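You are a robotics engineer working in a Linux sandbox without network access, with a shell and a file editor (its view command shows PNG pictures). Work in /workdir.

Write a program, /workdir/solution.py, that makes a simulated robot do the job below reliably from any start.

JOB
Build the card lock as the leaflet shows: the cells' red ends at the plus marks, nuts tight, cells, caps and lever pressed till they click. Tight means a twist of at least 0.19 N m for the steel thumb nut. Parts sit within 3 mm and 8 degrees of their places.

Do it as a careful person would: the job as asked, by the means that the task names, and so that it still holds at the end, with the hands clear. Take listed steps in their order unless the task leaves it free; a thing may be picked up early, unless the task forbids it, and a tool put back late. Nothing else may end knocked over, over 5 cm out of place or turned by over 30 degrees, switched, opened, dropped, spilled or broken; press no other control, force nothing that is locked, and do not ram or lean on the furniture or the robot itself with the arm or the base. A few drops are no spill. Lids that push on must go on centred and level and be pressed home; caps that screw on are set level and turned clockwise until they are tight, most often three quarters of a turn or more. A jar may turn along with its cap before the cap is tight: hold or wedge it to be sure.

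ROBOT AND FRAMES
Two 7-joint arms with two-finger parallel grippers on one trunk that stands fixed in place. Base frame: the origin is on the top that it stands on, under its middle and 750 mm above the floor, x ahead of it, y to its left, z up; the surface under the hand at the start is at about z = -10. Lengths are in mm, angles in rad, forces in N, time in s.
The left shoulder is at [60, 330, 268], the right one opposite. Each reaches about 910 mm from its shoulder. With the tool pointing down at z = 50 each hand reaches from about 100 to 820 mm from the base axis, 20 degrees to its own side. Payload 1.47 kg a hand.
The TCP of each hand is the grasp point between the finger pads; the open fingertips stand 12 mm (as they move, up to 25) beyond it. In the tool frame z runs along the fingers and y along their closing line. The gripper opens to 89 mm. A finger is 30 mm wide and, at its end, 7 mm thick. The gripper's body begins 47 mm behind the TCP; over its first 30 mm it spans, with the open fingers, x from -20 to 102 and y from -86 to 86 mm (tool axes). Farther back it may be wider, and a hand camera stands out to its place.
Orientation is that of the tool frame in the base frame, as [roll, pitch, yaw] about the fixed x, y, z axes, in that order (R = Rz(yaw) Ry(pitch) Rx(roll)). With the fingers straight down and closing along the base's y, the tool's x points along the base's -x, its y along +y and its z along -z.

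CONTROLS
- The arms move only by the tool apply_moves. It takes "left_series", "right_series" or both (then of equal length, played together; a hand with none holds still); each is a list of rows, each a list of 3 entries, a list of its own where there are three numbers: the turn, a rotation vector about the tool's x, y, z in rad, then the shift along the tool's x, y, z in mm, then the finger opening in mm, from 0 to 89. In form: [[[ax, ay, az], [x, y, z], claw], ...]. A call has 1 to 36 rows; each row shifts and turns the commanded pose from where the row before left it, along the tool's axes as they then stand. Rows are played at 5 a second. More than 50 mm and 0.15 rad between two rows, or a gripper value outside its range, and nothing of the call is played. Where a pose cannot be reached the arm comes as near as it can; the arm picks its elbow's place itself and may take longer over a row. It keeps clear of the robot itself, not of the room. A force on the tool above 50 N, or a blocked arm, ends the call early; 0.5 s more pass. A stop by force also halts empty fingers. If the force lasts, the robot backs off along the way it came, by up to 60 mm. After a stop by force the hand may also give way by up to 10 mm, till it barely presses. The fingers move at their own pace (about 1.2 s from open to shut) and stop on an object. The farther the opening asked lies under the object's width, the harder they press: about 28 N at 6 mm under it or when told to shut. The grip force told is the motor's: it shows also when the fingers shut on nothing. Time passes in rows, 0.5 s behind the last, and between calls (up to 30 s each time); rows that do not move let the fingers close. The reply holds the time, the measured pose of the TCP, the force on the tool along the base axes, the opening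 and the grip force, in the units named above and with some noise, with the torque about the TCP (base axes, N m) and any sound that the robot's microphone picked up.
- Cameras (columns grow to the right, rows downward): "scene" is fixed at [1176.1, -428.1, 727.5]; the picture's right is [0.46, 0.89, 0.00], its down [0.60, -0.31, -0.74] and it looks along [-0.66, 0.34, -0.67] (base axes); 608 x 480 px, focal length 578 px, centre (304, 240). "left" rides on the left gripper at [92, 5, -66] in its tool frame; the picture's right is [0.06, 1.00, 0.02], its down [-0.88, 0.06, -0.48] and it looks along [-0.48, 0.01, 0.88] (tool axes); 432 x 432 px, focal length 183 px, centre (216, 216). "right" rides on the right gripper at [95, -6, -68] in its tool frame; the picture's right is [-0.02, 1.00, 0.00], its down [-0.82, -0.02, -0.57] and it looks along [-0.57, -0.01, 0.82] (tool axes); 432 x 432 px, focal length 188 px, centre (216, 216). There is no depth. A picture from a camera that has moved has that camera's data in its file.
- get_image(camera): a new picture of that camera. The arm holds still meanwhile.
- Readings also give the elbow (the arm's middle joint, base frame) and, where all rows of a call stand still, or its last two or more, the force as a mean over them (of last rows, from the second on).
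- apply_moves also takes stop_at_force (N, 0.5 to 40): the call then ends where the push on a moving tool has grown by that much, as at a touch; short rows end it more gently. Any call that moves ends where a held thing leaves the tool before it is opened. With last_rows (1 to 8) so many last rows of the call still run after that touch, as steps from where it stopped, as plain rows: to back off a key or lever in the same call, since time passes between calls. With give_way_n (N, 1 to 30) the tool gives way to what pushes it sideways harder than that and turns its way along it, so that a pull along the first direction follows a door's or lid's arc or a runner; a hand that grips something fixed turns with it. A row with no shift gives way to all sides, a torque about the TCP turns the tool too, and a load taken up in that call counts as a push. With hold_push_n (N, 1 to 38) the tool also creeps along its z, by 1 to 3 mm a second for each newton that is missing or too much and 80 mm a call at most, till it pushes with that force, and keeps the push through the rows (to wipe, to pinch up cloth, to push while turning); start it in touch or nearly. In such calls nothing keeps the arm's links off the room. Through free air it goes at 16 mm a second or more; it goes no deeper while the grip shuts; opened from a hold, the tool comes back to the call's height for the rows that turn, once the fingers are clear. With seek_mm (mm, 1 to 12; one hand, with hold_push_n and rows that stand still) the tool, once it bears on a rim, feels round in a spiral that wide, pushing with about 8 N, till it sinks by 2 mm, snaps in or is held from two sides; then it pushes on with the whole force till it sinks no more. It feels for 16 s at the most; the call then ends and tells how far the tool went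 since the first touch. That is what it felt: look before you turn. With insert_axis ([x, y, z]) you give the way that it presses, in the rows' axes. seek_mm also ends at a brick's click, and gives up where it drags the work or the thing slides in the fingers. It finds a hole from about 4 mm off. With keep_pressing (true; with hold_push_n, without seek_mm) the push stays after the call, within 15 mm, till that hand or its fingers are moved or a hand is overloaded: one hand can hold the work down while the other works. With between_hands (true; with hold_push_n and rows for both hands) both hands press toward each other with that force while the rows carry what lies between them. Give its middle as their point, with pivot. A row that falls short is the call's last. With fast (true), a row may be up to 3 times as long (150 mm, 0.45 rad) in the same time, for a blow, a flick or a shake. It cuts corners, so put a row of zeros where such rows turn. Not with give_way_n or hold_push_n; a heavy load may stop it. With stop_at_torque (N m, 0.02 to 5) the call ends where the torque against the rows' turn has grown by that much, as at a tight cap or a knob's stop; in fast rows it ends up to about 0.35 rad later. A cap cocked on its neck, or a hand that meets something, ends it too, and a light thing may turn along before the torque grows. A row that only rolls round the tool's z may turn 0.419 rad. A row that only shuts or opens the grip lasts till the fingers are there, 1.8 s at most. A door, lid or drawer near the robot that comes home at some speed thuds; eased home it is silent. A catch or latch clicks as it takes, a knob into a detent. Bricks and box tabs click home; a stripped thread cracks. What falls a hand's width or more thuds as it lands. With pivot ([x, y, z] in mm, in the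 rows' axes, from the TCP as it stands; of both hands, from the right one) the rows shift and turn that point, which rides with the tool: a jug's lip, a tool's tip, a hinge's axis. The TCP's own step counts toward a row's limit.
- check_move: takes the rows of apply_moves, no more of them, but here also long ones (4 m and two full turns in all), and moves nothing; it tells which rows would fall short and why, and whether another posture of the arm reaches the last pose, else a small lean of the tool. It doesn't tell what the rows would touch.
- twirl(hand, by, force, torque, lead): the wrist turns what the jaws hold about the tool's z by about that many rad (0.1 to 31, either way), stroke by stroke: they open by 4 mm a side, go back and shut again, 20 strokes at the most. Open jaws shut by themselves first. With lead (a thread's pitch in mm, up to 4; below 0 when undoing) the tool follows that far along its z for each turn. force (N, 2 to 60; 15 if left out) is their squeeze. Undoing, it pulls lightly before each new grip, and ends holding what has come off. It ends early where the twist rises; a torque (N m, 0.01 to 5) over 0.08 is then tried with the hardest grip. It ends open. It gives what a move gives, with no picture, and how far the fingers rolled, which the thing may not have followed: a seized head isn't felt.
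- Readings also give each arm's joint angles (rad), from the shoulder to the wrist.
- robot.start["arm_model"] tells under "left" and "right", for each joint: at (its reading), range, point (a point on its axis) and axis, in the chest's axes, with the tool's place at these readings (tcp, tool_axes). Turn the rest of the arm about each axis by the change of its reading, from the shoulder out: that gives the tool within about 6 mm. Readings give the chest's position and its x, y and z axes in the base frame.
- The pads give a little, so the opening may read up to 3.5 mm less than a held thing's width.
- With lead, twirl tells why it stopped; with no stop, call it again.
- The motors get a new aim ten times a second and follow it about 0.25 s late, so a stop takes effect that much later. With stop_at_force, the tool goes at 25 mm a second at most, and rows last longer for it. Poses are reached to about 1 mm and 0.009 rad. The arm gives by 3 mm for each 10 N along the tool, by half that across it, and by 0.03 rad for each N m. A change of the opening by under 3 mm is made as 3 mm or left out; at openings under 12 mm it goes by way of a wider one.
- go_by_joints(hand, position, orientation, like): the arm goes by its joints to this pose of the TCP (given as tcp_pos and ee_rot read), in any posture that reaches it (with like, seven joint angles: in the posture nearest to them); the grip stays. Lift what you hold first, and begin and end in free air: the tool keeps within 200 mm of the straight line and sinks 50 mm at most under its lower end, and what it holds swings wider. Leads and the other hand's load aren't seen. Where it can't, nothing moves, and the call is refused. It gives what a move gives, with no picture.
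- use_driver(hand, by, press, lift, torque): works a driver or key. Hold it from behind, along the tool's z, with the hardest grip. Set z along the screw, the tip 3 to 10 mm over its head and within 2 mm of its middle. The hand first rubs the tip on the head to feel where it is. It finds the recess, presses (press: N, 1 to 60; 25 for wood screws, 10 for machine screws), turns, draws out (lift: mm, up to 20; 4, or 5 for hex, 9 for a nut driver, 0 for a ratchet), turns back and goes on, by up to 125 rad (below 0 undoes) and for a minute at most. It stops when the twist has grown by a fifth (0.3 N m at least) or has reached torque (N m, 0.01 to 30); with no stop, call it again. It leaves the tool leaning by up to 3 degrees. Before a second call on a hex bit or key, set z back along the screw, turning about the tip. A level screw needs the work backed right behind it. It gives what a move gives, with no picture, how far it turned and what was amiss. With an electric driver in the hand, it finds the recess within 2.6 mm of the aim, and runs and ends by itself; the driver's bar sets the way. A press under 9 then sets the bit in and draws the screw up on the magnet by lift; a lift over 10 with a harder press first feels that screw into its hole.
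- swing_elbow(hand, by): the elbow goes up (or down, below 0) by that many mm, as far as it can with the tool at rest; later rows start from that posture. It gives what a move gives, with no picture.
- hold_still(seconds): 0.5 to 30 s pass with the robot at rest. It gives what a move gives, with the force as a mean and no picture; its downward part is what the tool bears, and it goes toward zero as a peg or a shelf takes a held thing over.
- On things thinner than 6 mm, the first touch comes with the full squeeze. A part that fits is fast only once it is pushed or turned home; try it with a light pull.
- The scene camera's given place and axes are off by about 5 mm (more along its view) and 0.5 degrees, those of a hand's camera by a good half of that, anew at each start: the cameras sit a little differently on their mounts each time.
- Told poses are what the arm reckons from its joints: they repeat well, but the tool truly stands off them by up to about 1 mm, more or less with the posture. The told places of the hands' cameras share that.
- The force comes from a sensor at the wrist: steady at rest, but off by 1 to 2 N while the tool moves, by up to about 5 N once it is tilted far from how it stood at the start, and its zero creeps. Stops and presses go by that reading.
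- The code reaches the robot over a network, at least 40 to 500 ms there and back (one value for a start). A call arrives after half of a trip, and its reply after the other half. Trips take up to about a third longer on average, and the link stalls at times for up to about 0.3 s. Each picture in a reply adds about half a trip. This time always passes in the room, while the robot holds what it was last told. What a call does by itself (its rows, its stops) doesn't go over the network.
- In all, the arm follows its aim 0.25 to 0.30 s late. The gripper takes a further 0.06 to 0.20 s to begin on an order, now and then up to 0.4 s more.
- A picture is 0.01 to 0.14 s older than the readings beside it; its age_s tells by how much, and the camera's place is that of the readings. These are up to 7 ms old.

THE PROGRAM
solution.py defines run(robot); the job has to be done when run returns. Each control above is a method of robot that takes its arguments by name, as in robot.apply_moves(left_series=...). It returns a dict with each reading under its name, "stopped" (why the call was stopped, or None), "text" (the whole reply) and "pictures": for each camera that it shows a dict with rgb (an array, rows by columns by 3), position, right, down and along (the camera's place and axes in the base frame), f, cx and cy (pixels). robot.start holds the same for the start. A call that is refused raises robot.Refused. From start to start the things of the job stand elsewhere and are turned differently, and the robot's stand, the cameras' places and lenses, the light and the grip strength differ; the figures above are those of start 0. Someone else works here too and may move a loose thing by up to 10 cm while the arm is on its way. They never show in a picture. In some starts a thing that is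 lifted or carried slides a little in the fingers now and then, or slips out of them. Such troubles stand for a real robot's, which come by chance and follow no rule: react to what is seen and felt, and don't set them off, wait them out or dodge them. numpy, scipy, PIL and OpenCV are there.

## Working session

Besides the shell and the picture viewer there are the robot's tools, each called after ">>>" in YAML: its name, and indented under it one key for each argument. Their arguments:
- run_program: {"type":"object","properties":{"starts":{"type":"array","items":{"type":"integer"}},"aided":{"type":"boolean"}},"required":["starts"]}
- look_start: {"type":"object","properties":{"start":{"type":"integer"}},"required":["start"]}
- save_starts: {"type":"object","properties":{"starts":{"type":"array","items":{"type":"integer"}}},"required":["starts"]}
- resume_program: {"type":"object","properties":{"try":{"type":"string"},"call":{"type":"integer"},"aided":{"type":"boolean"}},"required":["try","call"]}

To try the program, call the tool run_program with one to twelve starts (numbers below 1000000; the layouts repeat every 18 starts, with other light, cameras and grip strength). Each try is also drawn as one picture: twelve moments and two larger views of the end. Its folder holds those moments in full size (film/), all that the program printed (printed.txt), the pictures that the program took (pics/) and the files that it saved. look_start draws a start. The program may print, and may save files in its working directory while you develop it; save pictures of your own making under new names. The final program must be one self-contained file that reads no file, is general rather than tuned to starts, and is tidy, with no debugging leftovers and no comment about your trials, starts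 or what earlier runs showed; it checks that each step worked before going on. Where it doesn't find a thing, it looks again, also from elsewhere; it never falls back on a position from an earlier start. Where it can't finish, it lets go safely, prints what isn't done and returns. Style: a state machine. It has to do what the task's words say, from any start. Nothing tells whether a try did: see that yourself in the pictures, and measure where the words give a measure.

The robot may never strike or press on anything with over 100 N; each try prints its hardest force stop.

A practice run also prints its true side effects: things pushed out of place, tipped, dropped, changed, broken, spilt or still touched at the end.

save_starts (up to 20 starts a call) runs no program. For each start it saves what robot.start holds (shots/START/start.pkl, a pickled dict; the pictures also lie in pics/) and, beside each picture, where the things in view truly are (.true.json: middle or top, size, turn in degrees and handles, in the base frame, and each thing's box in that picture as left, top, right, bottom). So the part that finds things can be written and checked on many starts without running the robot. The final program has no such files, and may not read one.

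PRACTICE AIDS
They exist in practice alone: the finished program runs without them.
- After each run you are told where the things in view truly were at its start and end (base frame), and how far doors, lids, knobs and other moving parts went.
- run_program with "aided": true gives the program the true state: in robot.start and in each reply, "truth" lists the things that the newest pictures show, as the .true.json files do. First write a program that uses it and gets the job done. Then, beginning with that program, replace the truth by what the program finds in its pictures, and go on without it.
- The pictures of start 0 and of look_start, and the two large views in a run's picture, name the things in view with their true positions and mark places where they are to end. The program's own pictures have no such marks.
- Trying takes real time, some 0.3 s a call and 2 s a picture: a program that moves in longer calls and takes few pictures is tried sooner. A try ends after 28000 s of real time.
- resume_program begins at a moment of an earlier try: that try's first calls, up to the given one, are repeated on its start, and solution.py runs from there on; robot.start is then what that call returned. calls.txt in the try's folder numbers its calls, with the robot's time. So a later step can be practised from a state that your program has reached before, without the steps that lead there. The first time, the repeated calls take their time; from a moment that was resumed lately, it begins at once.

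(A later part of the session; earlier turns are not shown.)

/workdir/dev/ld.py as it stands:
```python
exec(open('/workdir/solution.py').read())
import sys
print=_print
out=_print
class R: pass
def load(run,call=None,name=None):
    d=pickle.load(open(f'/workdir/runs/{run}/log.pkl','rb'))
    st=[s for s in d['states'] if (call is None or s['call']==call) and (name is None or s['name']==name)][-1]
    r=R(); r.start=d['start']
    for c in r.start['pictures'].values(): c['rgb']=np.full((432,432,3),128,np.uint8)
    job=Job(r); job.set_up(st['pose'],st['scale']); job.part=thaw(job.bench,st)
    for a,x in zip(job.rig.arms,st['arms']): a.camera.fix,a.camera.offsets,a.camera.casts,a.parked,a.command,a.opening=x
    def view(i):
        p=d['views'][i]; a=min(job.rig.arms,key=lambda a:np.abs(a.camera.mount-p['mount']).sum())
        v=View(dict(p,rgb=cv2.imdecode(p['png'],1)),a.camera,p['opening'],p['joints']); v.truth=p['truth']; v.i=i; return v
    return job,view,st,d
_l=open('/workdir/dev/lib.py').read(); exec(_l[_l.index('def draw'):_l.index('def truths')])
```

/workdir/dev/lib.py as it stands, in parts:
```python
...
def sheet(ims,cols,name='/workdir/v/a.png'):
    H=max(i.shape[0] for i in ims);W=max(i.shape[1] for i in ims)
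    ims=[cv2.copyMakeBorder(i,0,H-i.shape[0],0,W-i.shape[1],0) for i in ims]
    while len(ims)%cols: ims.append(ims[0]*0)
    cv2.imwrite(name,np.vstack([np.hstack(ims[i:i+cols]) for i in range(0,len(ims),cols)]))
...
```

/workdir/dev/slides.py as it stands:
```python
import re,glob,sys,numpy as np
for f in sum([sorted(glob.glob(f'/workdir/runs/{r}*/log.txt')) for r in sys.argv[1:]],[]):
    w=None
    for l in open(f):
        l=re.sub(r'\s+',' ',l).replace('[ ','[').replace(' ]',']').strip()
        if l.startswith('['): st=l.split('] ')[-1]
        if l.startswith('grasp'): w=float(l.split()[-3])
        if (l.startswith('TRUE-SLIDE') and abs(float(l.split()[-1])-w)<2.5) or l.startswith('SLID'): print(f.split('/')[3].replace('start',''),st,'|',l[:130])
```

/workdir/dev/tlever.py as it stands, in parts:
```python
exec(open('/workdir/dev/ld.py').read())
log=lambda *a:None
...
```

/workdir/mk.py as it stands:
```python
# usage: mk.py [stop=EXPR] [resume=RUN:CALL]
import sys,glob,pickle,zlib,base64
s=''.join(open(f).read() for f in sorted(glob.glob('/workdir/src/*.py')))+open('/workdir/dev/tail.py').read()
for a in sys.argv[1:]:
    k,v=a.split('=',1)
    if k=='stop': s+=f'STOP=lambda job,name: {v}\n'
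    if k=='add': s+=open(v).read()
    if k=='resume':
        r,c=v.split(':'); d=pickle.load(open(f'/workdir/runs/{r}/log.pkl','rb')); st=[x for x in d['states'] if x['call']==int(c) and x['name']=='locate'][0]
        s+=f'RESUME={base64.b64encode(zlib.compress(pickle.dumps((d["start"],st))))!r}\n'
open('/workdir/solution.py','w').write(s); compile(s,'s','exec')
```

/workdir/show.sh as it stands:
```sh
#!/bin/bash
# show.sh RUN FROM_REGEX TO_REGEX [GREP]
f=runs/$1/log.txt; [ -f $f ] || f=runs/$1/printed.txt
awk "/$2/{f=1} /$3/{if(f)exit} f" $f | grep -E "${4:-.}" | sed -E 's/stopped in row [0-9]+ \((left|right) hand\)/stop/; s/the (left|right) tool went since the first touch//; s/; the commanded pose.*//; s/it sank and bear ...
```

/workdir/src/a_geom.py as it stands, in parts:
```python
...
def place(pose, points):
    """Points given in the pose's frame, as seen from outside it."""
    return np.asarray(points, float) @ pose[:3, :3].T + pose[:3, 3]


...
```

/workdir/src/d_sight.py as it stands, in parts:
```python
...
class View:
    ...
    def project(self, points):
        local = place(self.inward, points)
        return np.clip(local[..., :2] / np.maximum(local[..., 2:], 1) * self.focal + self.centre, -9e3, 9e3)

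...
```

```bash
cd /workdir; cat src/e_arm.py src/g_pilot.py
```

```text
# ---------------------------------------------------------------------------
# The arms
# ---------------------------------------------------------------------------

WIDE_OPEN = 89.0
MOST_ROWS, ROW_SHIFT, ROW_TURN = 36, 45.0, 0.14
DOWNWARD = turn(np.pi * Y)


class Setback(Exception):
    """A step did not come off."""


class Rig:
    """The robot, its newest readings, and how many clicks it has heard."""

    def __init__(self, robot):
        self.robot = robot
        self.reply = robot.start
        self.clicks = 0
        self.arms = [Arm(self, side) for side in ("left", "right")]

    def call(self, control, **arguments):
        self.reply = getattr(self.robot, control)(**arguments)
        self.clicks += any(sound in str(self.reply.get("heard")) for sound in ("snap", "click"))
        return self.reply

    def other(self, arm):
        return self.arms[1 - self.arms.index(arm)]


def rows_needed(start, goal, step=ROW_SHIFT):
    change = inverse(start) @ goal
    return max(length(change[:3, 3]) / step, length(rotvec(change)) / ROW_TURN)


class Chain:
    """An arm's joints. The upper arm is never rolled, which keeps the elbow on top."""

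    def __init__(self, start, side):
        model = start["arm_model"][side]
        chest = frame(*start["chest axes"], start["chest position"])
        self.rest, self.limits = np.array(model["at"]), np.array(model["range"])
        self.points = place(chest, model["point"])
        self.axes = unit(np.array(model["axis"]) @ chest[:3, :3].T)
        tool = chest @ frame(*model["tool_axes"], model["tcp"])
        self.tool = shift(tool[:3, 3]) @ turn(rotvec(tool))
        self.shoulder = self.points[0]

    def forward(self, angles):
        """The tool's pose, and a point and the axis of each joint."""
        pose, points, axes = np.eye(4), [], []
        for point, axis, angle in zip(self.points, self.axes, angles - self.rest):
            points.append(pose[:3, :3] @ point + pose[:3, 3])
            axes.append(pose[:3, :3] @ axis)
            step = turn(axis * angle)
            step[:3, 3] = point - step[:3, :3] @ point
            pose = pose @ step
        return pose @ self.tool, np.array(points), np.array(axes)

    def sweep(self, first, last):
        """The tool's poses, about a row apart, as the joints swing evenly from one posture to another."""
        rough = [self.forward(angles)[0] for angles in np.linspace(first, last, 13)]
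        rows = np.cumsum([0] + [rows_needed(*pair) + 1e-6 for pair in itertools.pairwise(rough)])
        shares = np.interp(np.linspace(0, rows[-1], int(1.1 * rows[-1]) + 2), rows, np.linspace(0, 1, len(rows)))
        return [self.forward(first + share * (last - first))[0] for share in shares]

    def solve(self, goal, margin=0.06):
        """The joint angles that reach a pose, or None."""
        wrist = place(goal @ inverse(self.tool), self.points[6]) - self.shoulder
        angles = np.array([np.arctan2(wrist[1], wrist[0]) * self.axes[0, 2], 0, 0, 2, 0, 1.2, 0])
        tool, _, axes = self.forward(angles)
        angles[6] = rotvec(goal @ inverse(tool)) @ axes[6]
        for _ in range(30):
            tool, points, axes = self.forward(angles)
            error = np.r_[(goal[:3, 3] - tool[:3, 3]) / 300, rotvec(goal @ inverse(tool))]
            if np.abs(error).max() < 3e-4:
                angles[6] = (angles[6] + np.pi) % (2 * np.pi) - np.pi
                inside = (angles > self.limits[:, 0] + margin) & (angles < self.limits[:, 1] - margin)
                return angles if inside.all() else None
            rates = np.c_[np.cross(axes, tool[:3, 3] - points) / 300, axes].T
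            rates[:, 2] = 0
            step = rates.T @ np.linalg.solve(rates @ rates.T + 1e-4 * np.eye(6), error)
            angles = angles + step * min(1, 0.5 / np.abs(step).max())
        return None


class Arm:
    """One arm with its gripper and camera.

    Its pose and its aim are where the told pose and the command truly lie. Its hold is the pose of
    its load in the tool's frame.
    """

    def __init__(self, rig, side):
        self.rig, self.side = rig, side
        self.chain = Chain(rig.robot.start, side)
        self.command = self.told
        self.opening = min(WIDE_OPEN, max(0.0, self.width))
        self.camera = Camera(rig.robot.start["pictures"][side], self.told)
        self.parked = False
        self.load = self.hold = None

    def reading(self, name):
        return np.array(self.rig.reply[f"{self.side}_{name}"], float)

    @property
    def told(self):
        return shift(self.reading("tcp_pos")) @ turn(Rotation.from_euler("xyz", self.reading("ee_rot")).as_rotvec())

    @property
    def joints(self):
        return self.chain.forward(self.reading("joint angles"))[1:]

    @property
    def pose(self):
        return bend(self.joints, self.camera.offsets) @ self.told

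    @property
    def aim(self):
        return bend(self.joints, self.camera.offsets) @ self.command

    @aim.setter
    def aim(self, pose):
        self.command = inverse(bend(self.joints, self.camera.offsets)) @ pose

    @property
    def width(self):
        return float(self.reading("grip_width"))

    @property
    def twisted(self):
        """Whether the upper arm has rolled far from the postures that the chain plans with."""
        return abs(self.reading("joint angles")[2]) > 1

    def view(self, reply):
        return View(reply["pictures"][self.side], self.camera, self.width, self.joints)

    def look(self):
        return self.view(self.rig.robot.get_image(camera=self.side))

    def rows(self, way, step=ROW_SHIFT):
        """The rows that lead from the aim straight to each pose of a way in turn."""
        rows = []
        for start, goal in itertools.pairwise((self.aim, *way)):
            change, count = inverse(start) @ goal, int(rows_needed(start, goal, step)) + 1
            twist = rotvec(change) / count
            rows += [[twist.tolist(), (change[:3, 3] @ turn(twist * n)[:3, :3] / count).tolist(), self.opening]
                     for n in range(count)]
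        return rows

    def still(self, count):
        return [[[0, 0, 0], [0, 0, 0], self.opening]] * count

    def play(self, rows, **options):
        """Plays rows; tells why they were stopped, if they were."""
        for first in range(0, len(rows), MOST_ROWS):
            series = {f"{self.side}_series": rows[first:first + MOST_ROWS]}
            reply = self.rig.call("apply_moves", **series, **options)
            if reply["stopped"] or "a touch" in reply["text"]:
                break
        return self.rig.reply["stopped"]

    def rehearse(self, *way):
        """What the robot says of a way through some poses."""
        numbers = np.linspace(0, len(way) - 2, min(len(way), MOST_ROWS) - 1).round().astype(int)
        poses = [self.aim, *[way[n] for n in numbers], way[-1]]
        changes = [inverse(start) @ goal for start, goal in itertools.pairwise(poses)]
        rows = [[rotvec(change).tolist(), change[:3, 3].tolist(), self.opening] for change in changes]
        return self.rig.robot.check_move(**{f"{self.side}_series": rows})["text"]

    def reaches(self, *way):
        return "fall short" not in self.rehearse(*way)

    def has_room_at(self, pose):
        return "no clear posture" not in self.rehearse(pose)

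    def follow(self, *way, step=ROW_SHIFT):
        """Goes through poses in free air. Where the tool ends up tells a little about where it was aimed."""
        rows, self.aim = self.rows(way, step), way[-1]
        stopped = self.play(rows + self.still(1))
        miss = inverse(self.command) @ self.told
        missed(self, miss)
        if stopped or length(miss[:3, 3]) > 12:
            self.command = self.told
            raise Setback(f"the {self.side} hand did not arrive: {stopped or 'it fell short'}")
        trust = 0.2 + 0.8 * ramp(length(miss[:3, 3]), 1, 4)
        self.command = self.command @ shift(trust * miss[:3, 3]) @ turn(trust * rotvec(miss))

    def feel(self, way, force, step=1.5, lean=False):
        """Shifts by a vector, or till the tool touches something, on which it may lean by one more row.

        Tells how much of the way is left.
        """
        goal = shift(way) @ self.aim
        rows, self.aim = self.rows([goal], step), goal
        stopped = self.play(rows, stop_at_force=force, **({"last_rows": 1} if lean else {}))
        left = (goal - self.pose)[:3, 3] @ unit(way)
        leans = "a touch" in self.rig.reply["text"]
        if stopped or leans:
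            self.aim = shift((leans * step - left) * unit(way)) @ self.aim
        return left

    def roll_to(self, goal):
        """Rolls briskly about the fingers to a pose that lies close by."""
        roll = rotvec(inverse(self.aim) @ goal)[2]
        self.aim = self.aim @ turn(roll * Z)
        self.play([[[0, 0, roll / 4], [0, 0, 0], self.opening]] * 4 + self.rows([goal]))
        self.aim = goal

    def back_off(self, distance=30.0):
        """Draws the tool back along its fingers after a call that has moved the aim by itself."""
        self.play([[[0, 0, 0], [0, 0, -distance / 3], self.opening]] * 3 + self.still(1))
        self.aim = self.pose

    def grip(self, opening):
        opening = float(np.clip(opening, 0, WIDE_OPEN))
        if abs(opening - self.opening) > 1:
            self.opening = opening
            self.play(self.still(1))

    def raise_elbow(self):
        """Swings the elbow back to the top if it has strayed."""
        if abs(np.sin(self.reading("joint angles")[1:3]).prod()) > 0.25:
            with contextlib.suppress(self.rig.robot.Refused):
                self.rig.call("swing_elbow", hand=self.side, by=200)

    def jump(self, goal, angles):
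        """Goes to a pose by the joints, in the posture nearest to some angles."""
        orientation = Rotation.from_matrix(goal[:3, :3]).as_euler("xyz")
        self.rig.call("go_by_joints", hand=self.side, position=goal[:3, 3].tolist(),
                      orientation=orientation.tolist(), like=angles.tolist())
        self.aim = self.pose


# ---------------------------------------------------------------------------
# Ways among the things
# ---------------------------------------------------------------------------

CEILING = 420
WRIST = -247 * Z
ATTITUDES = [turn(yaw * Z) @ DOWNWARD @ turn(lean) for yaw in fan(12) for lean in np.c_[lattice(0.6, 0.3), np.zeros(21)]]


def surface(low, high, step):
    lines = [np.linspace(a, b, int((b - a) / step) + 2) for a, b in zip(low, high)]
    points = np.stack(np.meshgrid(*lines), -1).reshape(-1, 3)
    return points[((points == low) | (points == high)).any(1)]


@functools.lru_cache
def hand_points(opening):
    """Points on the fingers' ends, and on the rest of the hand."""
    boxes = hand_boxes(opening)
    ends = boxes[:, 1, 2] > -20 + fingertip(opening)
    return (np.vstack([surface(*corner, 3.5) for corner in boxes[ends]]),
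            np.vstack([surface(*corner, 11) for corner in boxes[~ends]]))


def clearance(relief, tool, opening, margin=1):
    """How far the hand could sink before it touches anything."""
    fingers, rest = hand_points(round(opening))
    return min(relief.headroom(place(tool, fingers), margin), relief.headroom(place(tool, rest), 8) - 5)


def tilt(tool):
    return np.arccos(np.clip(-tool[2, 2], -1, 1))


def raised(pose, level):
    return shift(max(0.0, level - pose[2, 3]) * Z) @ pose


def bearing(azimuth, slant):
    return np.array([np.cos(azimuth) * np.sin(slant), np.sin(azimuth) * np.sin(slant), np.cos(slant)])


class Pilot:
    """Takes the hands from place to place, one at a time, while the other waits aside."""

    def __init__(self, rig, bench):
        self.rig, self.bench = rig, bench

    def nearest_arms(self, point):
        return sorted(self.rig.arms, key=lambda arm: length(arm.chain.shoulder - point) + 100 * arm.parked)

    def may_reach(self, arm, tool):
        """Whether the wrist would be neither too far off nor too near a shoulder."""
        wrist = place(tool, WRIST)
        return (length(wrist - arm.chain.shoulder) < 730
                and all(length((wrist - each.chain.shoulder)[:2]) > 195 for each in self.rig.arms))

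    def posture(self, arm, tool):
        return arm.chain.solve(tool) if self.may_reach(arm, tool) else None

    def may_roll(self, arm, tool, roll):
        """Whether the wrist can roll so far from a pose in one go."""
        ends = [self.posture(arm, tool @ turn(share * roll * Z)) for share in (-0.2, 1.2)]
        return all(angles is not None for angles in ends) and np.abs(ends[1] - ends[0]).max() < np.pi

    def courses(self, arm, goal):
        """Ways from the hand to a goal that heed the joints but not the things: with the wrist going straight,
        as the joints would swing, and by way of a spot where there is room to turn."""
        first = arm.chain.solve(arm.aim, 0)
        sweep = arm.chain.sweep(arm.reading("joint angles") if first is None else first, arm.chain.solve(goal))
        sweep = [arm.aim, *sweep[1:-1], goal]
        start, end = place(arm.aim, WRIST), place(goal, WRIST)
        roomy = np.array([360, arm.chain.shoulder[1] / 3, (start[2] + end[2]) / 2])

        def strung(tools, a, b):
            return [shift(spot - place(tool, WRIST)) @ tool for tool, spot in zip(tools, np.linspace(a, b, len(tools)))]

        def slide(tool, a, b):
            return strung([tool] * (int(length(b - a) / ROW_SHIFT) + 2), a, b)

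        yield strung(sweep, start, end)
        yield sweep
        yield slide(arm.aim, start, roomy) + strung(sweep[1:-1], roomy, roomy) + slide(goal, roomy, end)

    def routes(self, arm, goal):
        """The courses, each raised to an arch on which the hand and its load pass over all things."""
        relief = self.bench.skyline(but=arm.load)
        body = np.vstack(hand_points(round(arm.width)))[::2]
        if arm.load:
            body = np.vstack([body, place(arm.hold, thinned(arm.load.shape.hull, 400))])
        for course in self.courses(arm, goal):
            needs = [tool[2, 3] + max(0, 12 - relief.headroom(place(tool, body), BERTH)) for tool in course]
            needs = ndimage.maximum_filter1d(needs, 3)
            levels = np.minimum(np.maximum.accumulate(needs), np.maximum.accumulate(needs[::-1])[::-1])
            if levels.max() < CEILING:
                yield [raised(tool, level) for tool, level in zip(course, levels)]
            else: log("course blocked", np.flatnonzero(needs > CEILING), len(needs))

    def cross(self, arm, goal):
        """Goes up, across and down to a pose; tells whether there was a way."""
        for way in self.routes(arm, goal):
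            if arm.reaches(*way, goal):
                arm.parked = False
                for leg, step in ((way[:1], 30), (way[1:], ROW_SHIFT), ([goal], 12)):
                    if rows_needed(arm.aim, leg[-1]) > 0.04:
                        arm.follow(*leg, step=step)
                        arm.raise_elbow()
                drift(arm)
                return True
        return False

    def travel(self, arm, goal):
        """Crosses to a pose, if need be after untwisting the arm; tells whether there was a way."""
        if self.posture(arm, goal) is None:
            return False
        self.park(self.rig.other(arm))
        if self.cross(arm, goal):
            return True
        if not arm.twisted:
            return False
        self.park(arm)
        return self.cross(arm, goal)

    def park(self, arm):
        """Takes a hand aside, where its arm has room to untwist."""
        if not arm.parked:
            side = np.sign(arm.chain.shoulder[1])
            rest = shift(arm.chain.shoulder + (190, side * 250, 60)) @ turn((np.pi + 0.9 * side) * Z) @ DOWNWARD
            if not self.cross(arm, rest):
                arm.follow(raised(arm.aim, 200))
            if arm.twisted or rows_needed(arm.aim, rest) > 1:
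                arm.jump(rest, arm.chain.solve(rest))
            arm.parked = True

    def watch(self, arms, target, direction, distance, aslant=0.6):
        """A view of a point from a direction, looking at most so much aslant, or None if no hand gets there."""
        relief = self.bench.skyline(floor=UNSEEN_HEIGHT - 10)
        body = np.vstack(hand_points(WIDE_OPEN))
        for farther, arm in itertools.product((0, 30, 70), arms):
            eye, mount = target + (distance + farther) * direction, arm.camera.mount
            options = []
            for attitude in ATTITUDES:
                tool = shift(eye) @ attitude @ shift(-mount[:3, 3])
                seen = place(inverse(tool @ mount), target)
                off_centre = length(seen[:2] / max(seen[2], 1) + (0, 0.25))
                if off_centre < aslant and relief.headroom(place(tool, body), BERTH) > 14:
                    options.append((off_centre + tilt(tool) + 0.4 * length(rotvec(inverse(arm.aim) @ tool)), tool))
            options = (tool for _, tool in sorted(options, key=lambda option: option[0]))
            for tool in itertools.islice((tool for tool in options if self.posture(arm, tool) is not None), 3):
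                if self.travel(arm, tool):
                    arm.grip(WIDE_OPEN)
                    return arm.look()
        return None

    def circle(self, arms, target, distance, screens=(), count=3):
        """Views of a point from several sides."""
        heading = np.arctan2(arms[0].aim[1, 0], arms[0].aim[0, 0])
        views = []
        for azimuth, slant in ((1.7, 0.5), (-1.7, 0.5), (0, 0.6), (3.1, 0.4), (0.9, 0.6), (-0.9, 0.6), (0, 0)):
            direction = bearing(heading + azimuth, slant)
            ray = np.array([target + 8 * Z, target + distance * direction])
            rays = [(shape, place(inverse(pose), ray)) for shape, pose in screens]
            if len(views) < count and not any(shape.hides(ray[:1], ray[1])[0] for shape, ray in rays):
                views += filter(None, [self.watch(arms, target, direction, distance)])
        return views


# ---------------------------------------------------------------------------
# Grasps
# ---------------------------------------------------------------------------

MOST_TILT = 1.42
DEPTHS = np.arange(-6, 8.1, 0.5)


@dataclass
class Grasp:
    """A way to take a part from a start to a goal, with the tool's pose on it and the jaws' openings."""
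    cost: float
    arm: Arm
    tool: np.ndarray
    width: float
    opening: float
    release: float
    start: np.ndarray
    goal: np.ndarray


def twins(kind):
    return [turn(yaw * Z) for yaw in fan(TWINS[kind])]


@dataclass(eq=False)
class Pinch:
    """The jaws' frame on a part, its width there, and for each depth of the fingertips the cost of
    how little they hold. Jaws that come on askew leave it open just how they hold the part."""
    jaws: np.ndarray
    width: float
    costs: np.ndarray
    askew: bool

    def tool(self, depth):
        return self.jaws @ shift((depth - fingertip(self.width)) * Z)


@functools.lru_cache
def pinches(kind, shape):
    found = []
    for (pose, size), flip, pitch in itertools.product(PINCHES[kind], fan(2 if TWINS[kind] == 1 else 1), fan(40)):
        pose, size = shift((shape.scale - 1) * pose[:3, 3]) @ pose, np.multiply(size, shape.scale)
        jaws = pose @ turn(flip * Z) @ turn(pitch * Y)
        hull, contacts = (place(inverse(jaws), each) for each in (shape.hull, place(pose, surface(-size / 2, size / 2, 2))))
        proud = hull[np.abs(hull[:, 1]) > size[1] / 2 + 1]
        for aside in (0, 5, -5, 9, -9):
            bites, fouls = (np.minimum(15 - np.abs(each[:, :1] - aside), DEPTHS - each[:, 2:]).max(0, initial=-9)
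                            for each in (contacts, proud))
            costs = np.where((bites > 2.4) & (fouls < -1.5), 3 / np.clip(bites, 1, 14) + abs(aside) / 15, np.inf)
            if costs.min() < np.inf:
                found += [Pinch(jaws @ shift(aside * X) @ turn(roll * X), size[1], costs + 4 * abs(roll), roll != 0)
                          for roll in ((0,) if kind == "lever" else (0, 0.2, -0.2))]
    return found


class Reach:
    """How well the hands can pinch a part at any of some poses.

    Each of the gaps is how much wider the jaws open, the margin that they keep, and a cost.
    """

    def __init__(self, pilot, relief, poses, gaps, most_tilt=MOST_TILT):
        self.pilot, self.relief, self.poses, self.gaps, self.most_tilt = pilot, relief, np.array(poses), gaps, most_tilt
        self.options = functools.cache(self.options)

    def least_tilt(self, pinch):
        return np.arccos(np.clip(-(self.poses[:, 2, :3] @ pinch.jaws[:3, 2]).min(), -1, 1))

    def deepest(self, pose, pinch, gap, margin):
        """The greatest depth of the fingertips at which the hand is clear, open or shut."""
        def blocked(depth):
            tool = pose @ pinch.tool(depth)
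            return any(clearance(self.relief, tool, pinch.width + more, margin) < min(margin, 2)
                       for more in (2 * margin, gap))

        depths = DEPTHS[pinch.costs < np.inf]
        if any(map(blocked, (depths[0], -15, -30))):
            return -np.inf
        return depths[bisect.bisect(depths, False, lo=1, key=blocked) - 1]

    def strain(self, arm, tool):
        """The cost of the posture that an arm needs there and on its way out."""
        cost = 0.0
        for pose in (tool, tool @ shift(-40 * Z), shift(60 * Z) @ tool):
            angles = self.pilot.posture(arm, pose)
            if angles is None:
                return np.inf
            cost = max(cost, 0.2 * (angles[3] - 1.8) ** 2 + ramp(angles[3], 2.6, 2.9) + ramp(abs(angles[6]), 2.6, 3)
                       + ramp(abs(angles[5]), 0.4, 0.1))
        return cost

    def options(self, pinch):
        """For each arm that can, and each depth, the cheapest way as (cost, number of the pose, opening)."""
        best = {}
        for number, pose in enumerate(self.poses):
            tool = pose @ pinch.tool(3)
            arms = [arm for arm in self.pilot.rig.arms if tilt(tool) < self.most_tilt and self.pilot.may_reach(arm, tool)]
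            limits = [(self.deepest(pose, pinch, gap, margin), gap, cost) for gap, margin, cost in self.gaps if arms]
            for arm in arms if arms and max(limits)[0] > -np.inf else ():
                strain = self.strain(arm, tool) + 2 * tilt(tool)
                for limit, gap, cost in limits if strain < np.inf else ():
                    best[arm] = [min(old, (strain + cost, number, pinch.width + gap)) if depth <= limit else old
                                 for depth, old in zip(DEPTHS, best.get(arm, itertools.repeat((np.inf, 0, 0))))]
        return best


class GraspPlanner:
    """Finds grasps with which a hand can take a part and also bring it to one of some poses.

    Its whim is a random cost, so that what has failed is not chosen over and over.
    """

    def __init__(self, pilot, part, whim):
        self.pilot, self.part, self.whim = pilot, part, whim
        self.relief = pilot.bench.relief(but=part)

    def source(self, pose):
        return Reach(self.pilot, self.relief, [pose @ twin for twin in twins(self.part.kind)],
                     ((18, 3, 0), (10, 2, 0.3), (6, 1, 0.9)))

    def target(self, poses, short, most_tilt=MOST_TILT):
        return Reach(self.pilot, self.relief, [shift(short * Z) @ pose for pose in poses],
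                     ((8, 2, 0), (4, 2, 0.1), (4, 1, 0.4)), most_tilt)

    def grasps(self, source, target, exact=True):
        """The grasps, the cheapest first."""
        dice, bounds, found = np.random.default_rng(self.whim), [], []
        for pinch in pinches(self.part.kind, self.part.shape):
            tilts, whim = (source.least_tilt(pinch), target.least_tilt(pinch)), self.whim * dice.random()
            if tilts[0] < source.most_tilt and tilts[1] < target.most_tilt and not (exact and pinch.askew):
                bounds.append((2 * tilts[0] + 3 * tilts[1] + pinch.costs.min() + whim, whim, pinch))
        for bound, whim, pinch in sorted(bounds, key=lambda each: each[0]):
            while found and found[0].cost <= bound:
                yield found.pop(0)
            if not all(reach.options(pinch) for reach in sorted((target, source), key=lambda reach: len(reach.poses))):
                continue
            picks, puts = source.options(pinch), target.options(pinch)
            for arm in (arm for arm in picks if arm in puts):
                costs = [bite + pick[0] + 1.5 * put[0] for bite, pick, put in zip(pinch.costs, picks[arm], puts[arm])]
                n = np.argmin(costs)
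                if costs[n] < np.inf:
                    (_, start, opening), (_, goal, release) = picks[arm][n], puts[arm][n]
                    grasp = Grasp(costs[n] + whim, arm, pinch.tool(DEPTHS[n]), pinch.width, opening, release,
                                  source.poses[start], target.poses[goal])
                    bisect.insort(found, grasp, key=lambda each: each.cost)
        yield from found
```

```bash
cd /workdir; export OMP_NUM_THREADS=1; python dev/slides.py 02; ls runs | tail -40; cat dev/ed.py
```

```text
022_6 carry cell | SLID v38 [0.3 0.49] [0.3 -0.1 0.2] [0. -0.4 -0.] [-0.7 0.2 2.3] [0.4 1.1 -0.2] err [-0.2 -0.3 1.1]
022_6 carry spindle | TRUE-SLIDE 500 apply_moves [1.1 -0.1 35.8] -> [-0.2 0.7 37.4] 7.90
022_6 carry cover | TRUE-SLIDE 552 apply_moves [-0.3 -0.2 23.5] -> [0.1 0.1 28.5] 56.30
022_6 carry cover | SLID v111 [0.07 0.48] [-0. -0.3 0.2] [-0.1 -0.2 -0.1] [0.3 -0.1 5.3] [0.2 -0.5 0.1] err [1. 0.1 0.1]
022_6 carry lever | SLID v162 [0.37 0.53] [-0.3 -0.1 -0.1] [0.6 0.2 0.3] [1. -0. 2.] [0.3 3.7 -0.1] err [0.6 -0.1 -0.6]
022_8 carry circuit | TRUE-SLIDE 526 apply_moves [0.7 0.4 23.4] -> [1.2 -0.3 28.5] 22.30
022_8 carry circuit | SLID v104 [0.23 0.52] [0. -0.5 0.3] [0.4 -0.1 -0.5] [-0.4 -0.1 4.5] [0.3 -5.9 -0.1] err [-0.8 -0.3 -0.9]
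022_8 carry motor | TRUE-SLIDE 606 apply_moves [8.2 0.4 23.] -> [9.7 -0.9 22.8] 33.60
022_9 carry cell | TRUE-SLIDE 269 apply_moves [-1.2 0.7 23.] -> [1.8 -1.4 21.1] 13.30
022_9 carry cell | TRUE-SLIDE 270 swing_elbow [1.8 -1.4 21.1] -> [2.3 0.2 21.6] 13.30
022_9 carry cell | TRUE-SLIDE 323 apply_moves [1.2 -0. 23.5] -> [-2.3 -0.9 21.9] 13.30
022_9 carry circuit | TRUE-SLIDE 386 apply_moves [-1.5 0.3 17.5] -> [4.7 -0.8 19.1] 23.00
022_9 carry spindle | TRUE-SLIDE 534 apply_moves [-1.8 -1.4 38.] -> [0.4 0.7 36.6] 7.60
022_9 carry cap | TRUE-SLIDE 870 apply_moves [0.3 -0. 22.5] -> [2. 0.6 23.9] 37.40
024_0 carry motor | SLID v82 [0.27 0.43] [-0.1 0. 0.] [-0.1 -0.1 0.2] [-0.6 -0.3 3.6] [-0.5 13.4 0.3] err [-1.2 -0.5 4.]
024_0 pick lever | SLID v172 [0.25 0.46] [0.1 0.4 -0.1] [0.3 -0.3 0.2] [0.7 0.1 3.5] [1.7 7.2 -0.6] err [0.3 -0.2 1.4]
024_0 pick lever | TRUE-SLIDE 1037 apply_moves [7.5 50.3 26.] -> [-50.7 0.4 47.2] 23.60
024_0 pick lever | SLID v178 [0.23 0.53] [-0.2 -0.2 -0.1] [-0. 0.2 -0.2] [-0.6 0.2 11.2] [0.6 18.4 -0.4] err [4.2 0.2 -3.5]
024_1 carry cell | TRUE-SLIDE 256 apply_moves [-1.4 -0.5 20.9] -> [0.1 1.4 21.4] 14.00
024_1 carry cell | TRUE-SLIDE 300 apply_moves [-1.5 -0.9 21.1] -> [-0.6 1.2 21.4] 14.00
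024_1 carry motor | TRUE-SLIDE 398 apply_moves [1. -2.1 20.8] -> [0.4 1.6 21.3] 35.50
024_1 carry nut | TRUE-SLIDE 708 apply_moves [1.3 1.1 19.1] -> [0.1 -0.7 17.9] 24.00
024_11 pick spindle | SLID v97 [0.38 0.6] [-0. 0.1 -0.] [-0. -0. 0.] [-0.8 0.3 -1.7] [0.6 -2.2 0.3] err [-0.2 0.6 -2.2]
024_13 carry cover | TRUE-SLIDE 551 apply_moves [-1.1 -0.1 22.] -> [-1. -0.4 24.6] 53.60
024_3 carry motor | TRUE-SLIDE 408 apply_moves [1.2 0.1 20.6] -> [0.2 0.4 23.] 34.40
024_3 carry motor | SLID v81 [0.26 0.42] [-0.1 -0.1 -0.1] [0.1 0. -0.1] [-0.2 -0. 3.3] [0.1 5.9 -0.4] err [-0.2 -0.4 2.4]
025_0 carry motor | SLID v142 [0.33 0.46] [-0.1 0.1 0.1] [-0.3 0. 0.3] [-1.1 -0.3 2.9] [-0.4 8.6 0.3] err [-0.8 -0.9 2.8]
025_0 carry lens | SLID v206 [0.18 0.31] [0. 0.1 0.] [0. -0.1 0.] [0.6 0.2 0.8] [0.4 -28.6 0.2] err [0.8 0.5 1.5]
025_10 carry nut | TRUE-SLIDE 657 apply_moves [0. 0.6 21.2] -> [0.7 -0.8 19.6] 22.80
025_13 carry cell | TRUE-SLIDE 208 apply_moves [0.3 -0.5 24.5] -> [1.6 0.3 27.1] 12.00
025_13 carry cell | SLID v50 [0.24 0.46] [-0.1 -0.3 -0.2] [-0. -0.1 -0.2] [-0.2 -0.5 2.4] [-0.5 -0.1 0.2] err [-0.3 -0.7 -1.]
025_4 push_home lever | TRUE-SLIDE 961 apply_moves [-45.5 -0.2 29.2] -> [-46.7 -0.2 27.9] 22.30
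025_7 push_home lever | TRUE-SLIDE 1001 apply_moves [47.6 0.1 35.4] -> [48.1 -0.3 31.9] 23.10
025_8 carry motor | TRUE-SLIDE 432 apply_moves [9.4 -0.2 22.1] -> [10.9 -0.4 26.8] 33.60
025_8 carry motor | SLID v87 [0.2 0.49] [0.4 0.3 0.3] [0.1 -0.1 0.] [-0.1 0.1 4.8] [0. -6.8 0.4] err [-0.4 0.1 0.]
011_start7
012_start17
013_start17
014_start17
014_start6
014_start7
014_start8
015_start6
015_start7
017_start0
017_start13
017_start17
017_start6
017_start8
017_start9
018_start6
019_start9
020_start13
021_start13
022_start17
022_start6
022_start8
022_start9
023_start8
024_start0
024_start1
024_start11
024_start13
024_start2
024_start3
024_start4
024_start5
025_start0
025_start10
025_start12
025_start13
025_start2
025_start4
025_start7
025_start8
def sub(path, old, new, count=1):
    path='/workdir/'+path; s=open(path).read(); assert old in s,(path,old); open(path,'w').write(s.replace(old,new,count))
def between(path, a, b, new):
    path='/workdir/'+path; s=open(path).read(); i=s.index(a); j=s.index(b,i) if b else len(s); open(path,'w').write(s[:i]+new+s[j:])
```

```bash
cd /workdir; export OMP_NUM_THREADS=1; cat dev/lib.py | sed -n 1,40p; grep -h -E "hold|SLID" runs/025_*/log.txt | wc -l; for r in 025_start0 024_start0; do ./show.sh $r 'locate motor' 'locate cassette' 'grasp|hold|SLID|land|Setb' | head -20; done
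```

```text
import glob,pickle,time,sys
for _f in sorted(glob.glob('/workdir/src/*.py')): exec(compile(open(_f).read(),_f,'exec'))
np.set_printoptions(precision=2,suppress=True,linewidth=200)
NAMES={'lock cell':'cell','reader circuit':'circuit','clutch motor':'motor','spring cassette':'cassette','square spindle':'spindle','bronze lock cover':'cover','steel thumb nut':'nut','round reader cap':'cap','green signal lens':'lens','door lever':'lever','lock chassis':'chassis'}
def mkviews(d):
    st=d['start']; cams={}
    for h in('left','right'):
        T=shift(st[h+'_tcp_pos'])@turn(Rotation.from_euler('xyz',st[h+'_ee_rot']).as_rotvec()); cams[h]=Camera(st['pictures'][h],T)
    out=[]
    for c in [dict(st['pictures'][h],cam=h,tag='start',read=st,truth=st.get('truth')) for h in cams]+d['log']:
        v=View(c,cams[c['cam']],c['read'][c['cam']+'_grip_width']); v.tag=c['tag']; v.truth=c['truth']; v.side=c['cam']; out.append(v)
    return cams,out
def draw(v,items,size=300,pad=6,text='',whole=False,gamma=.7):
    uvs=[v.outline(s,T)[1] for s,T in items]
    uv=uvs[0] if uvs else []
    if whole or not len(uv): lo=np.zeros(2);hi=lo+432
    else: lo=uv.min(0)-pad;hi=uv.max(0)+pad
    m=(lo+hi)/2; k=size/(hi-lo).max(); lo=m-size/2/k
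    im=cv2.warpAffine(v.layer('image')[...,::-1],np.array([[k,0,-k*lo[0]],[0,k,-k*lo[1]]]),(size,size),flags=cv2.INTER_CUBIC); im=(255*np.clip(im/255.,0,1)**gamma).astype(np.uint8)
    for n,uv in enumerate(uvs):
        for u in (uv-lo)*k: cv2.circle(im,tuple((u*16).astype(int)),10 if k>2 else 2,[(255,0,255),(0,255,255),(255,255,0)][n%3],-1,cv2.LINE_AA,4)
    cv2.putText(im,text,(2,12),0,.4,(0,0,0),3);cv2.putText(im,text,(2,12),0,.4,(255,255,255),1)
    return im
def sheet(ims,cols,name='/workdir/v/a.png'):
    H=max(i.shape[0] for i in ims);W=max(i.shape[1] for i in ims)
    ims=[cv2.copyMakeBorder(i,0,H-i.shape[0],0,W-i.shape[1],0) for i in ims]
    while len(ims)%cols: ims.append(ims[0]*0)
    cv2.imwrite(name,np.vstack([np.hstack(ims[i:i+cols]) for i in range(0,len(ims),cols)]))
def truths(views):
    d={}
    for v in views:
        for t in v.truth or []: d[(t['name'],tuple(t['centre']))]=t
    return list(d.values())
def load10(n):
    cams,V=mkviews(pickle.load(open(f'/workdir/runs/010_start{n}/log.pkl','rb')))
    T,s,fx=pickle.load(open('/workdir/dev/cal10.pkl','rb'))[n]
    for h in cams: cams[h].fix=fx[h]
    for v in V: v.align()
    return cams,V,T,s
S10=[0,1,3,4,5,6,7,8,11,13,15,17]
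342
[627 t931 cpu315 v140] choose_grasp motor
 grasp 0 left 0.51 tilt 0.02/0.00 [0. 0. 8.3] 35 18 8
 pregrasp [0.3 0.05 0.04] <m0.32 e0.33 p0.77 s0.91>
 hold v141 [0.51 0.51] [-0.1 -0.4 -0.2] [-0.1 0. -0.1] [-0.4 -0.5 0.3] [0.2 0.7 -0.2] err [-0.9 0.4 -0.4]
 SLID v142 [0.33 0.46] [-0.1 0.1 0.1] [-0.3 0. 0.3] [-1.1 -0.3 2.9] [-0.4 8.6 0.3] err [-0.8 -0.9 2.8]
 hold v143 [0.27 0.35] [-0. 0. -0.1] [0. -0. -0.] [-0.9 0.1 -1.4] [0.4 -9.5 0.1] err [-1.6 -0.3 2.5]
 land [0. 0. 0.] -> [-0.1 0.1 2.11] [0.07 -0.11 0.2] [-0.6 -0.5 0.]
 TRUE-SLIDE 647 apply_moves [-0.4 0.3 21.] -> [-1.7 0.2 26.1] 43.10
[391 t641 cpu122 v80] choose_grasp motor
 grasp True left 0.47 tilt 0.01/0.00 [0. 0. 7.8] 35 18 8
 pregrasp [0.27 -0.05 0.03] <m0.35 e0.37 p0.76 s0.91>
 hold v81 [0.51 0.52] [0.1 -0.3 0.] [-0.1 0.1 -0.] [0.3 -0.4 -0.1] [0.2 1.1 -0.4] err [0.2 0.3 -0.3]
 SLID v82 [0.27 0.43] [-0.1 0. 0.] [-0.1 -0.1 0.2] [-0.6 -0.3 3.6] [-0.5 13.4 0.3] err [-1.2 -0.5 4.]
 hold v83 [0.3 0.35] [0. 0.1 0.] [-0.1 -0. 0.2] [-1.5 0. -1.4] [0.3 -11.4 -0.5] err [-0.6 -0.7 4.]
 land [0. 0. 0.] -> [-0.14 0.17 -1.91] [-0.17 0.06 -0.22] [-1.1 -0.1 1.9]
 TRUE-SLIDE 410 apply_moves [0.3 0.4 22.1] -> [-1.6 0.2 22.2] 43.10
```

```bash
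cd /workdir; export OMP_NUM_THREADS=1; python mk.py; cat > dev/thold.py <<'E'
exec(open('/workdir/dev/ld.py').read())
ims=[]
for run,ids in (('025_start0',(141,142,143,205,206,207)),('025_start8',(86,87)),('024_start3',(80,81)),('025_start13',(49,50))):
    job,view,st,d=load(run)
    for i in ids:
        v=view(i); c=v.project(place(v.tool,[[0,0,22]]))[0].astype(int)
        im=v.rgb[c[1]-60:c[1]+60,c[0]-60:c[0]+60,::-1]; im=cv2.resize(im,None,fx=2.5,fy=2.5,interpolation=cv2.INTER_CUBIC)
        im=(255*(im/255.)**.7).astype(np.uint8); cv2.putText(im,f'{run} {i}',(2,12),0,.4,(255,255,255)); ims.append(im)
sheet(ims,4)
E
python dev/thold.py
```

```text
(no output)
```

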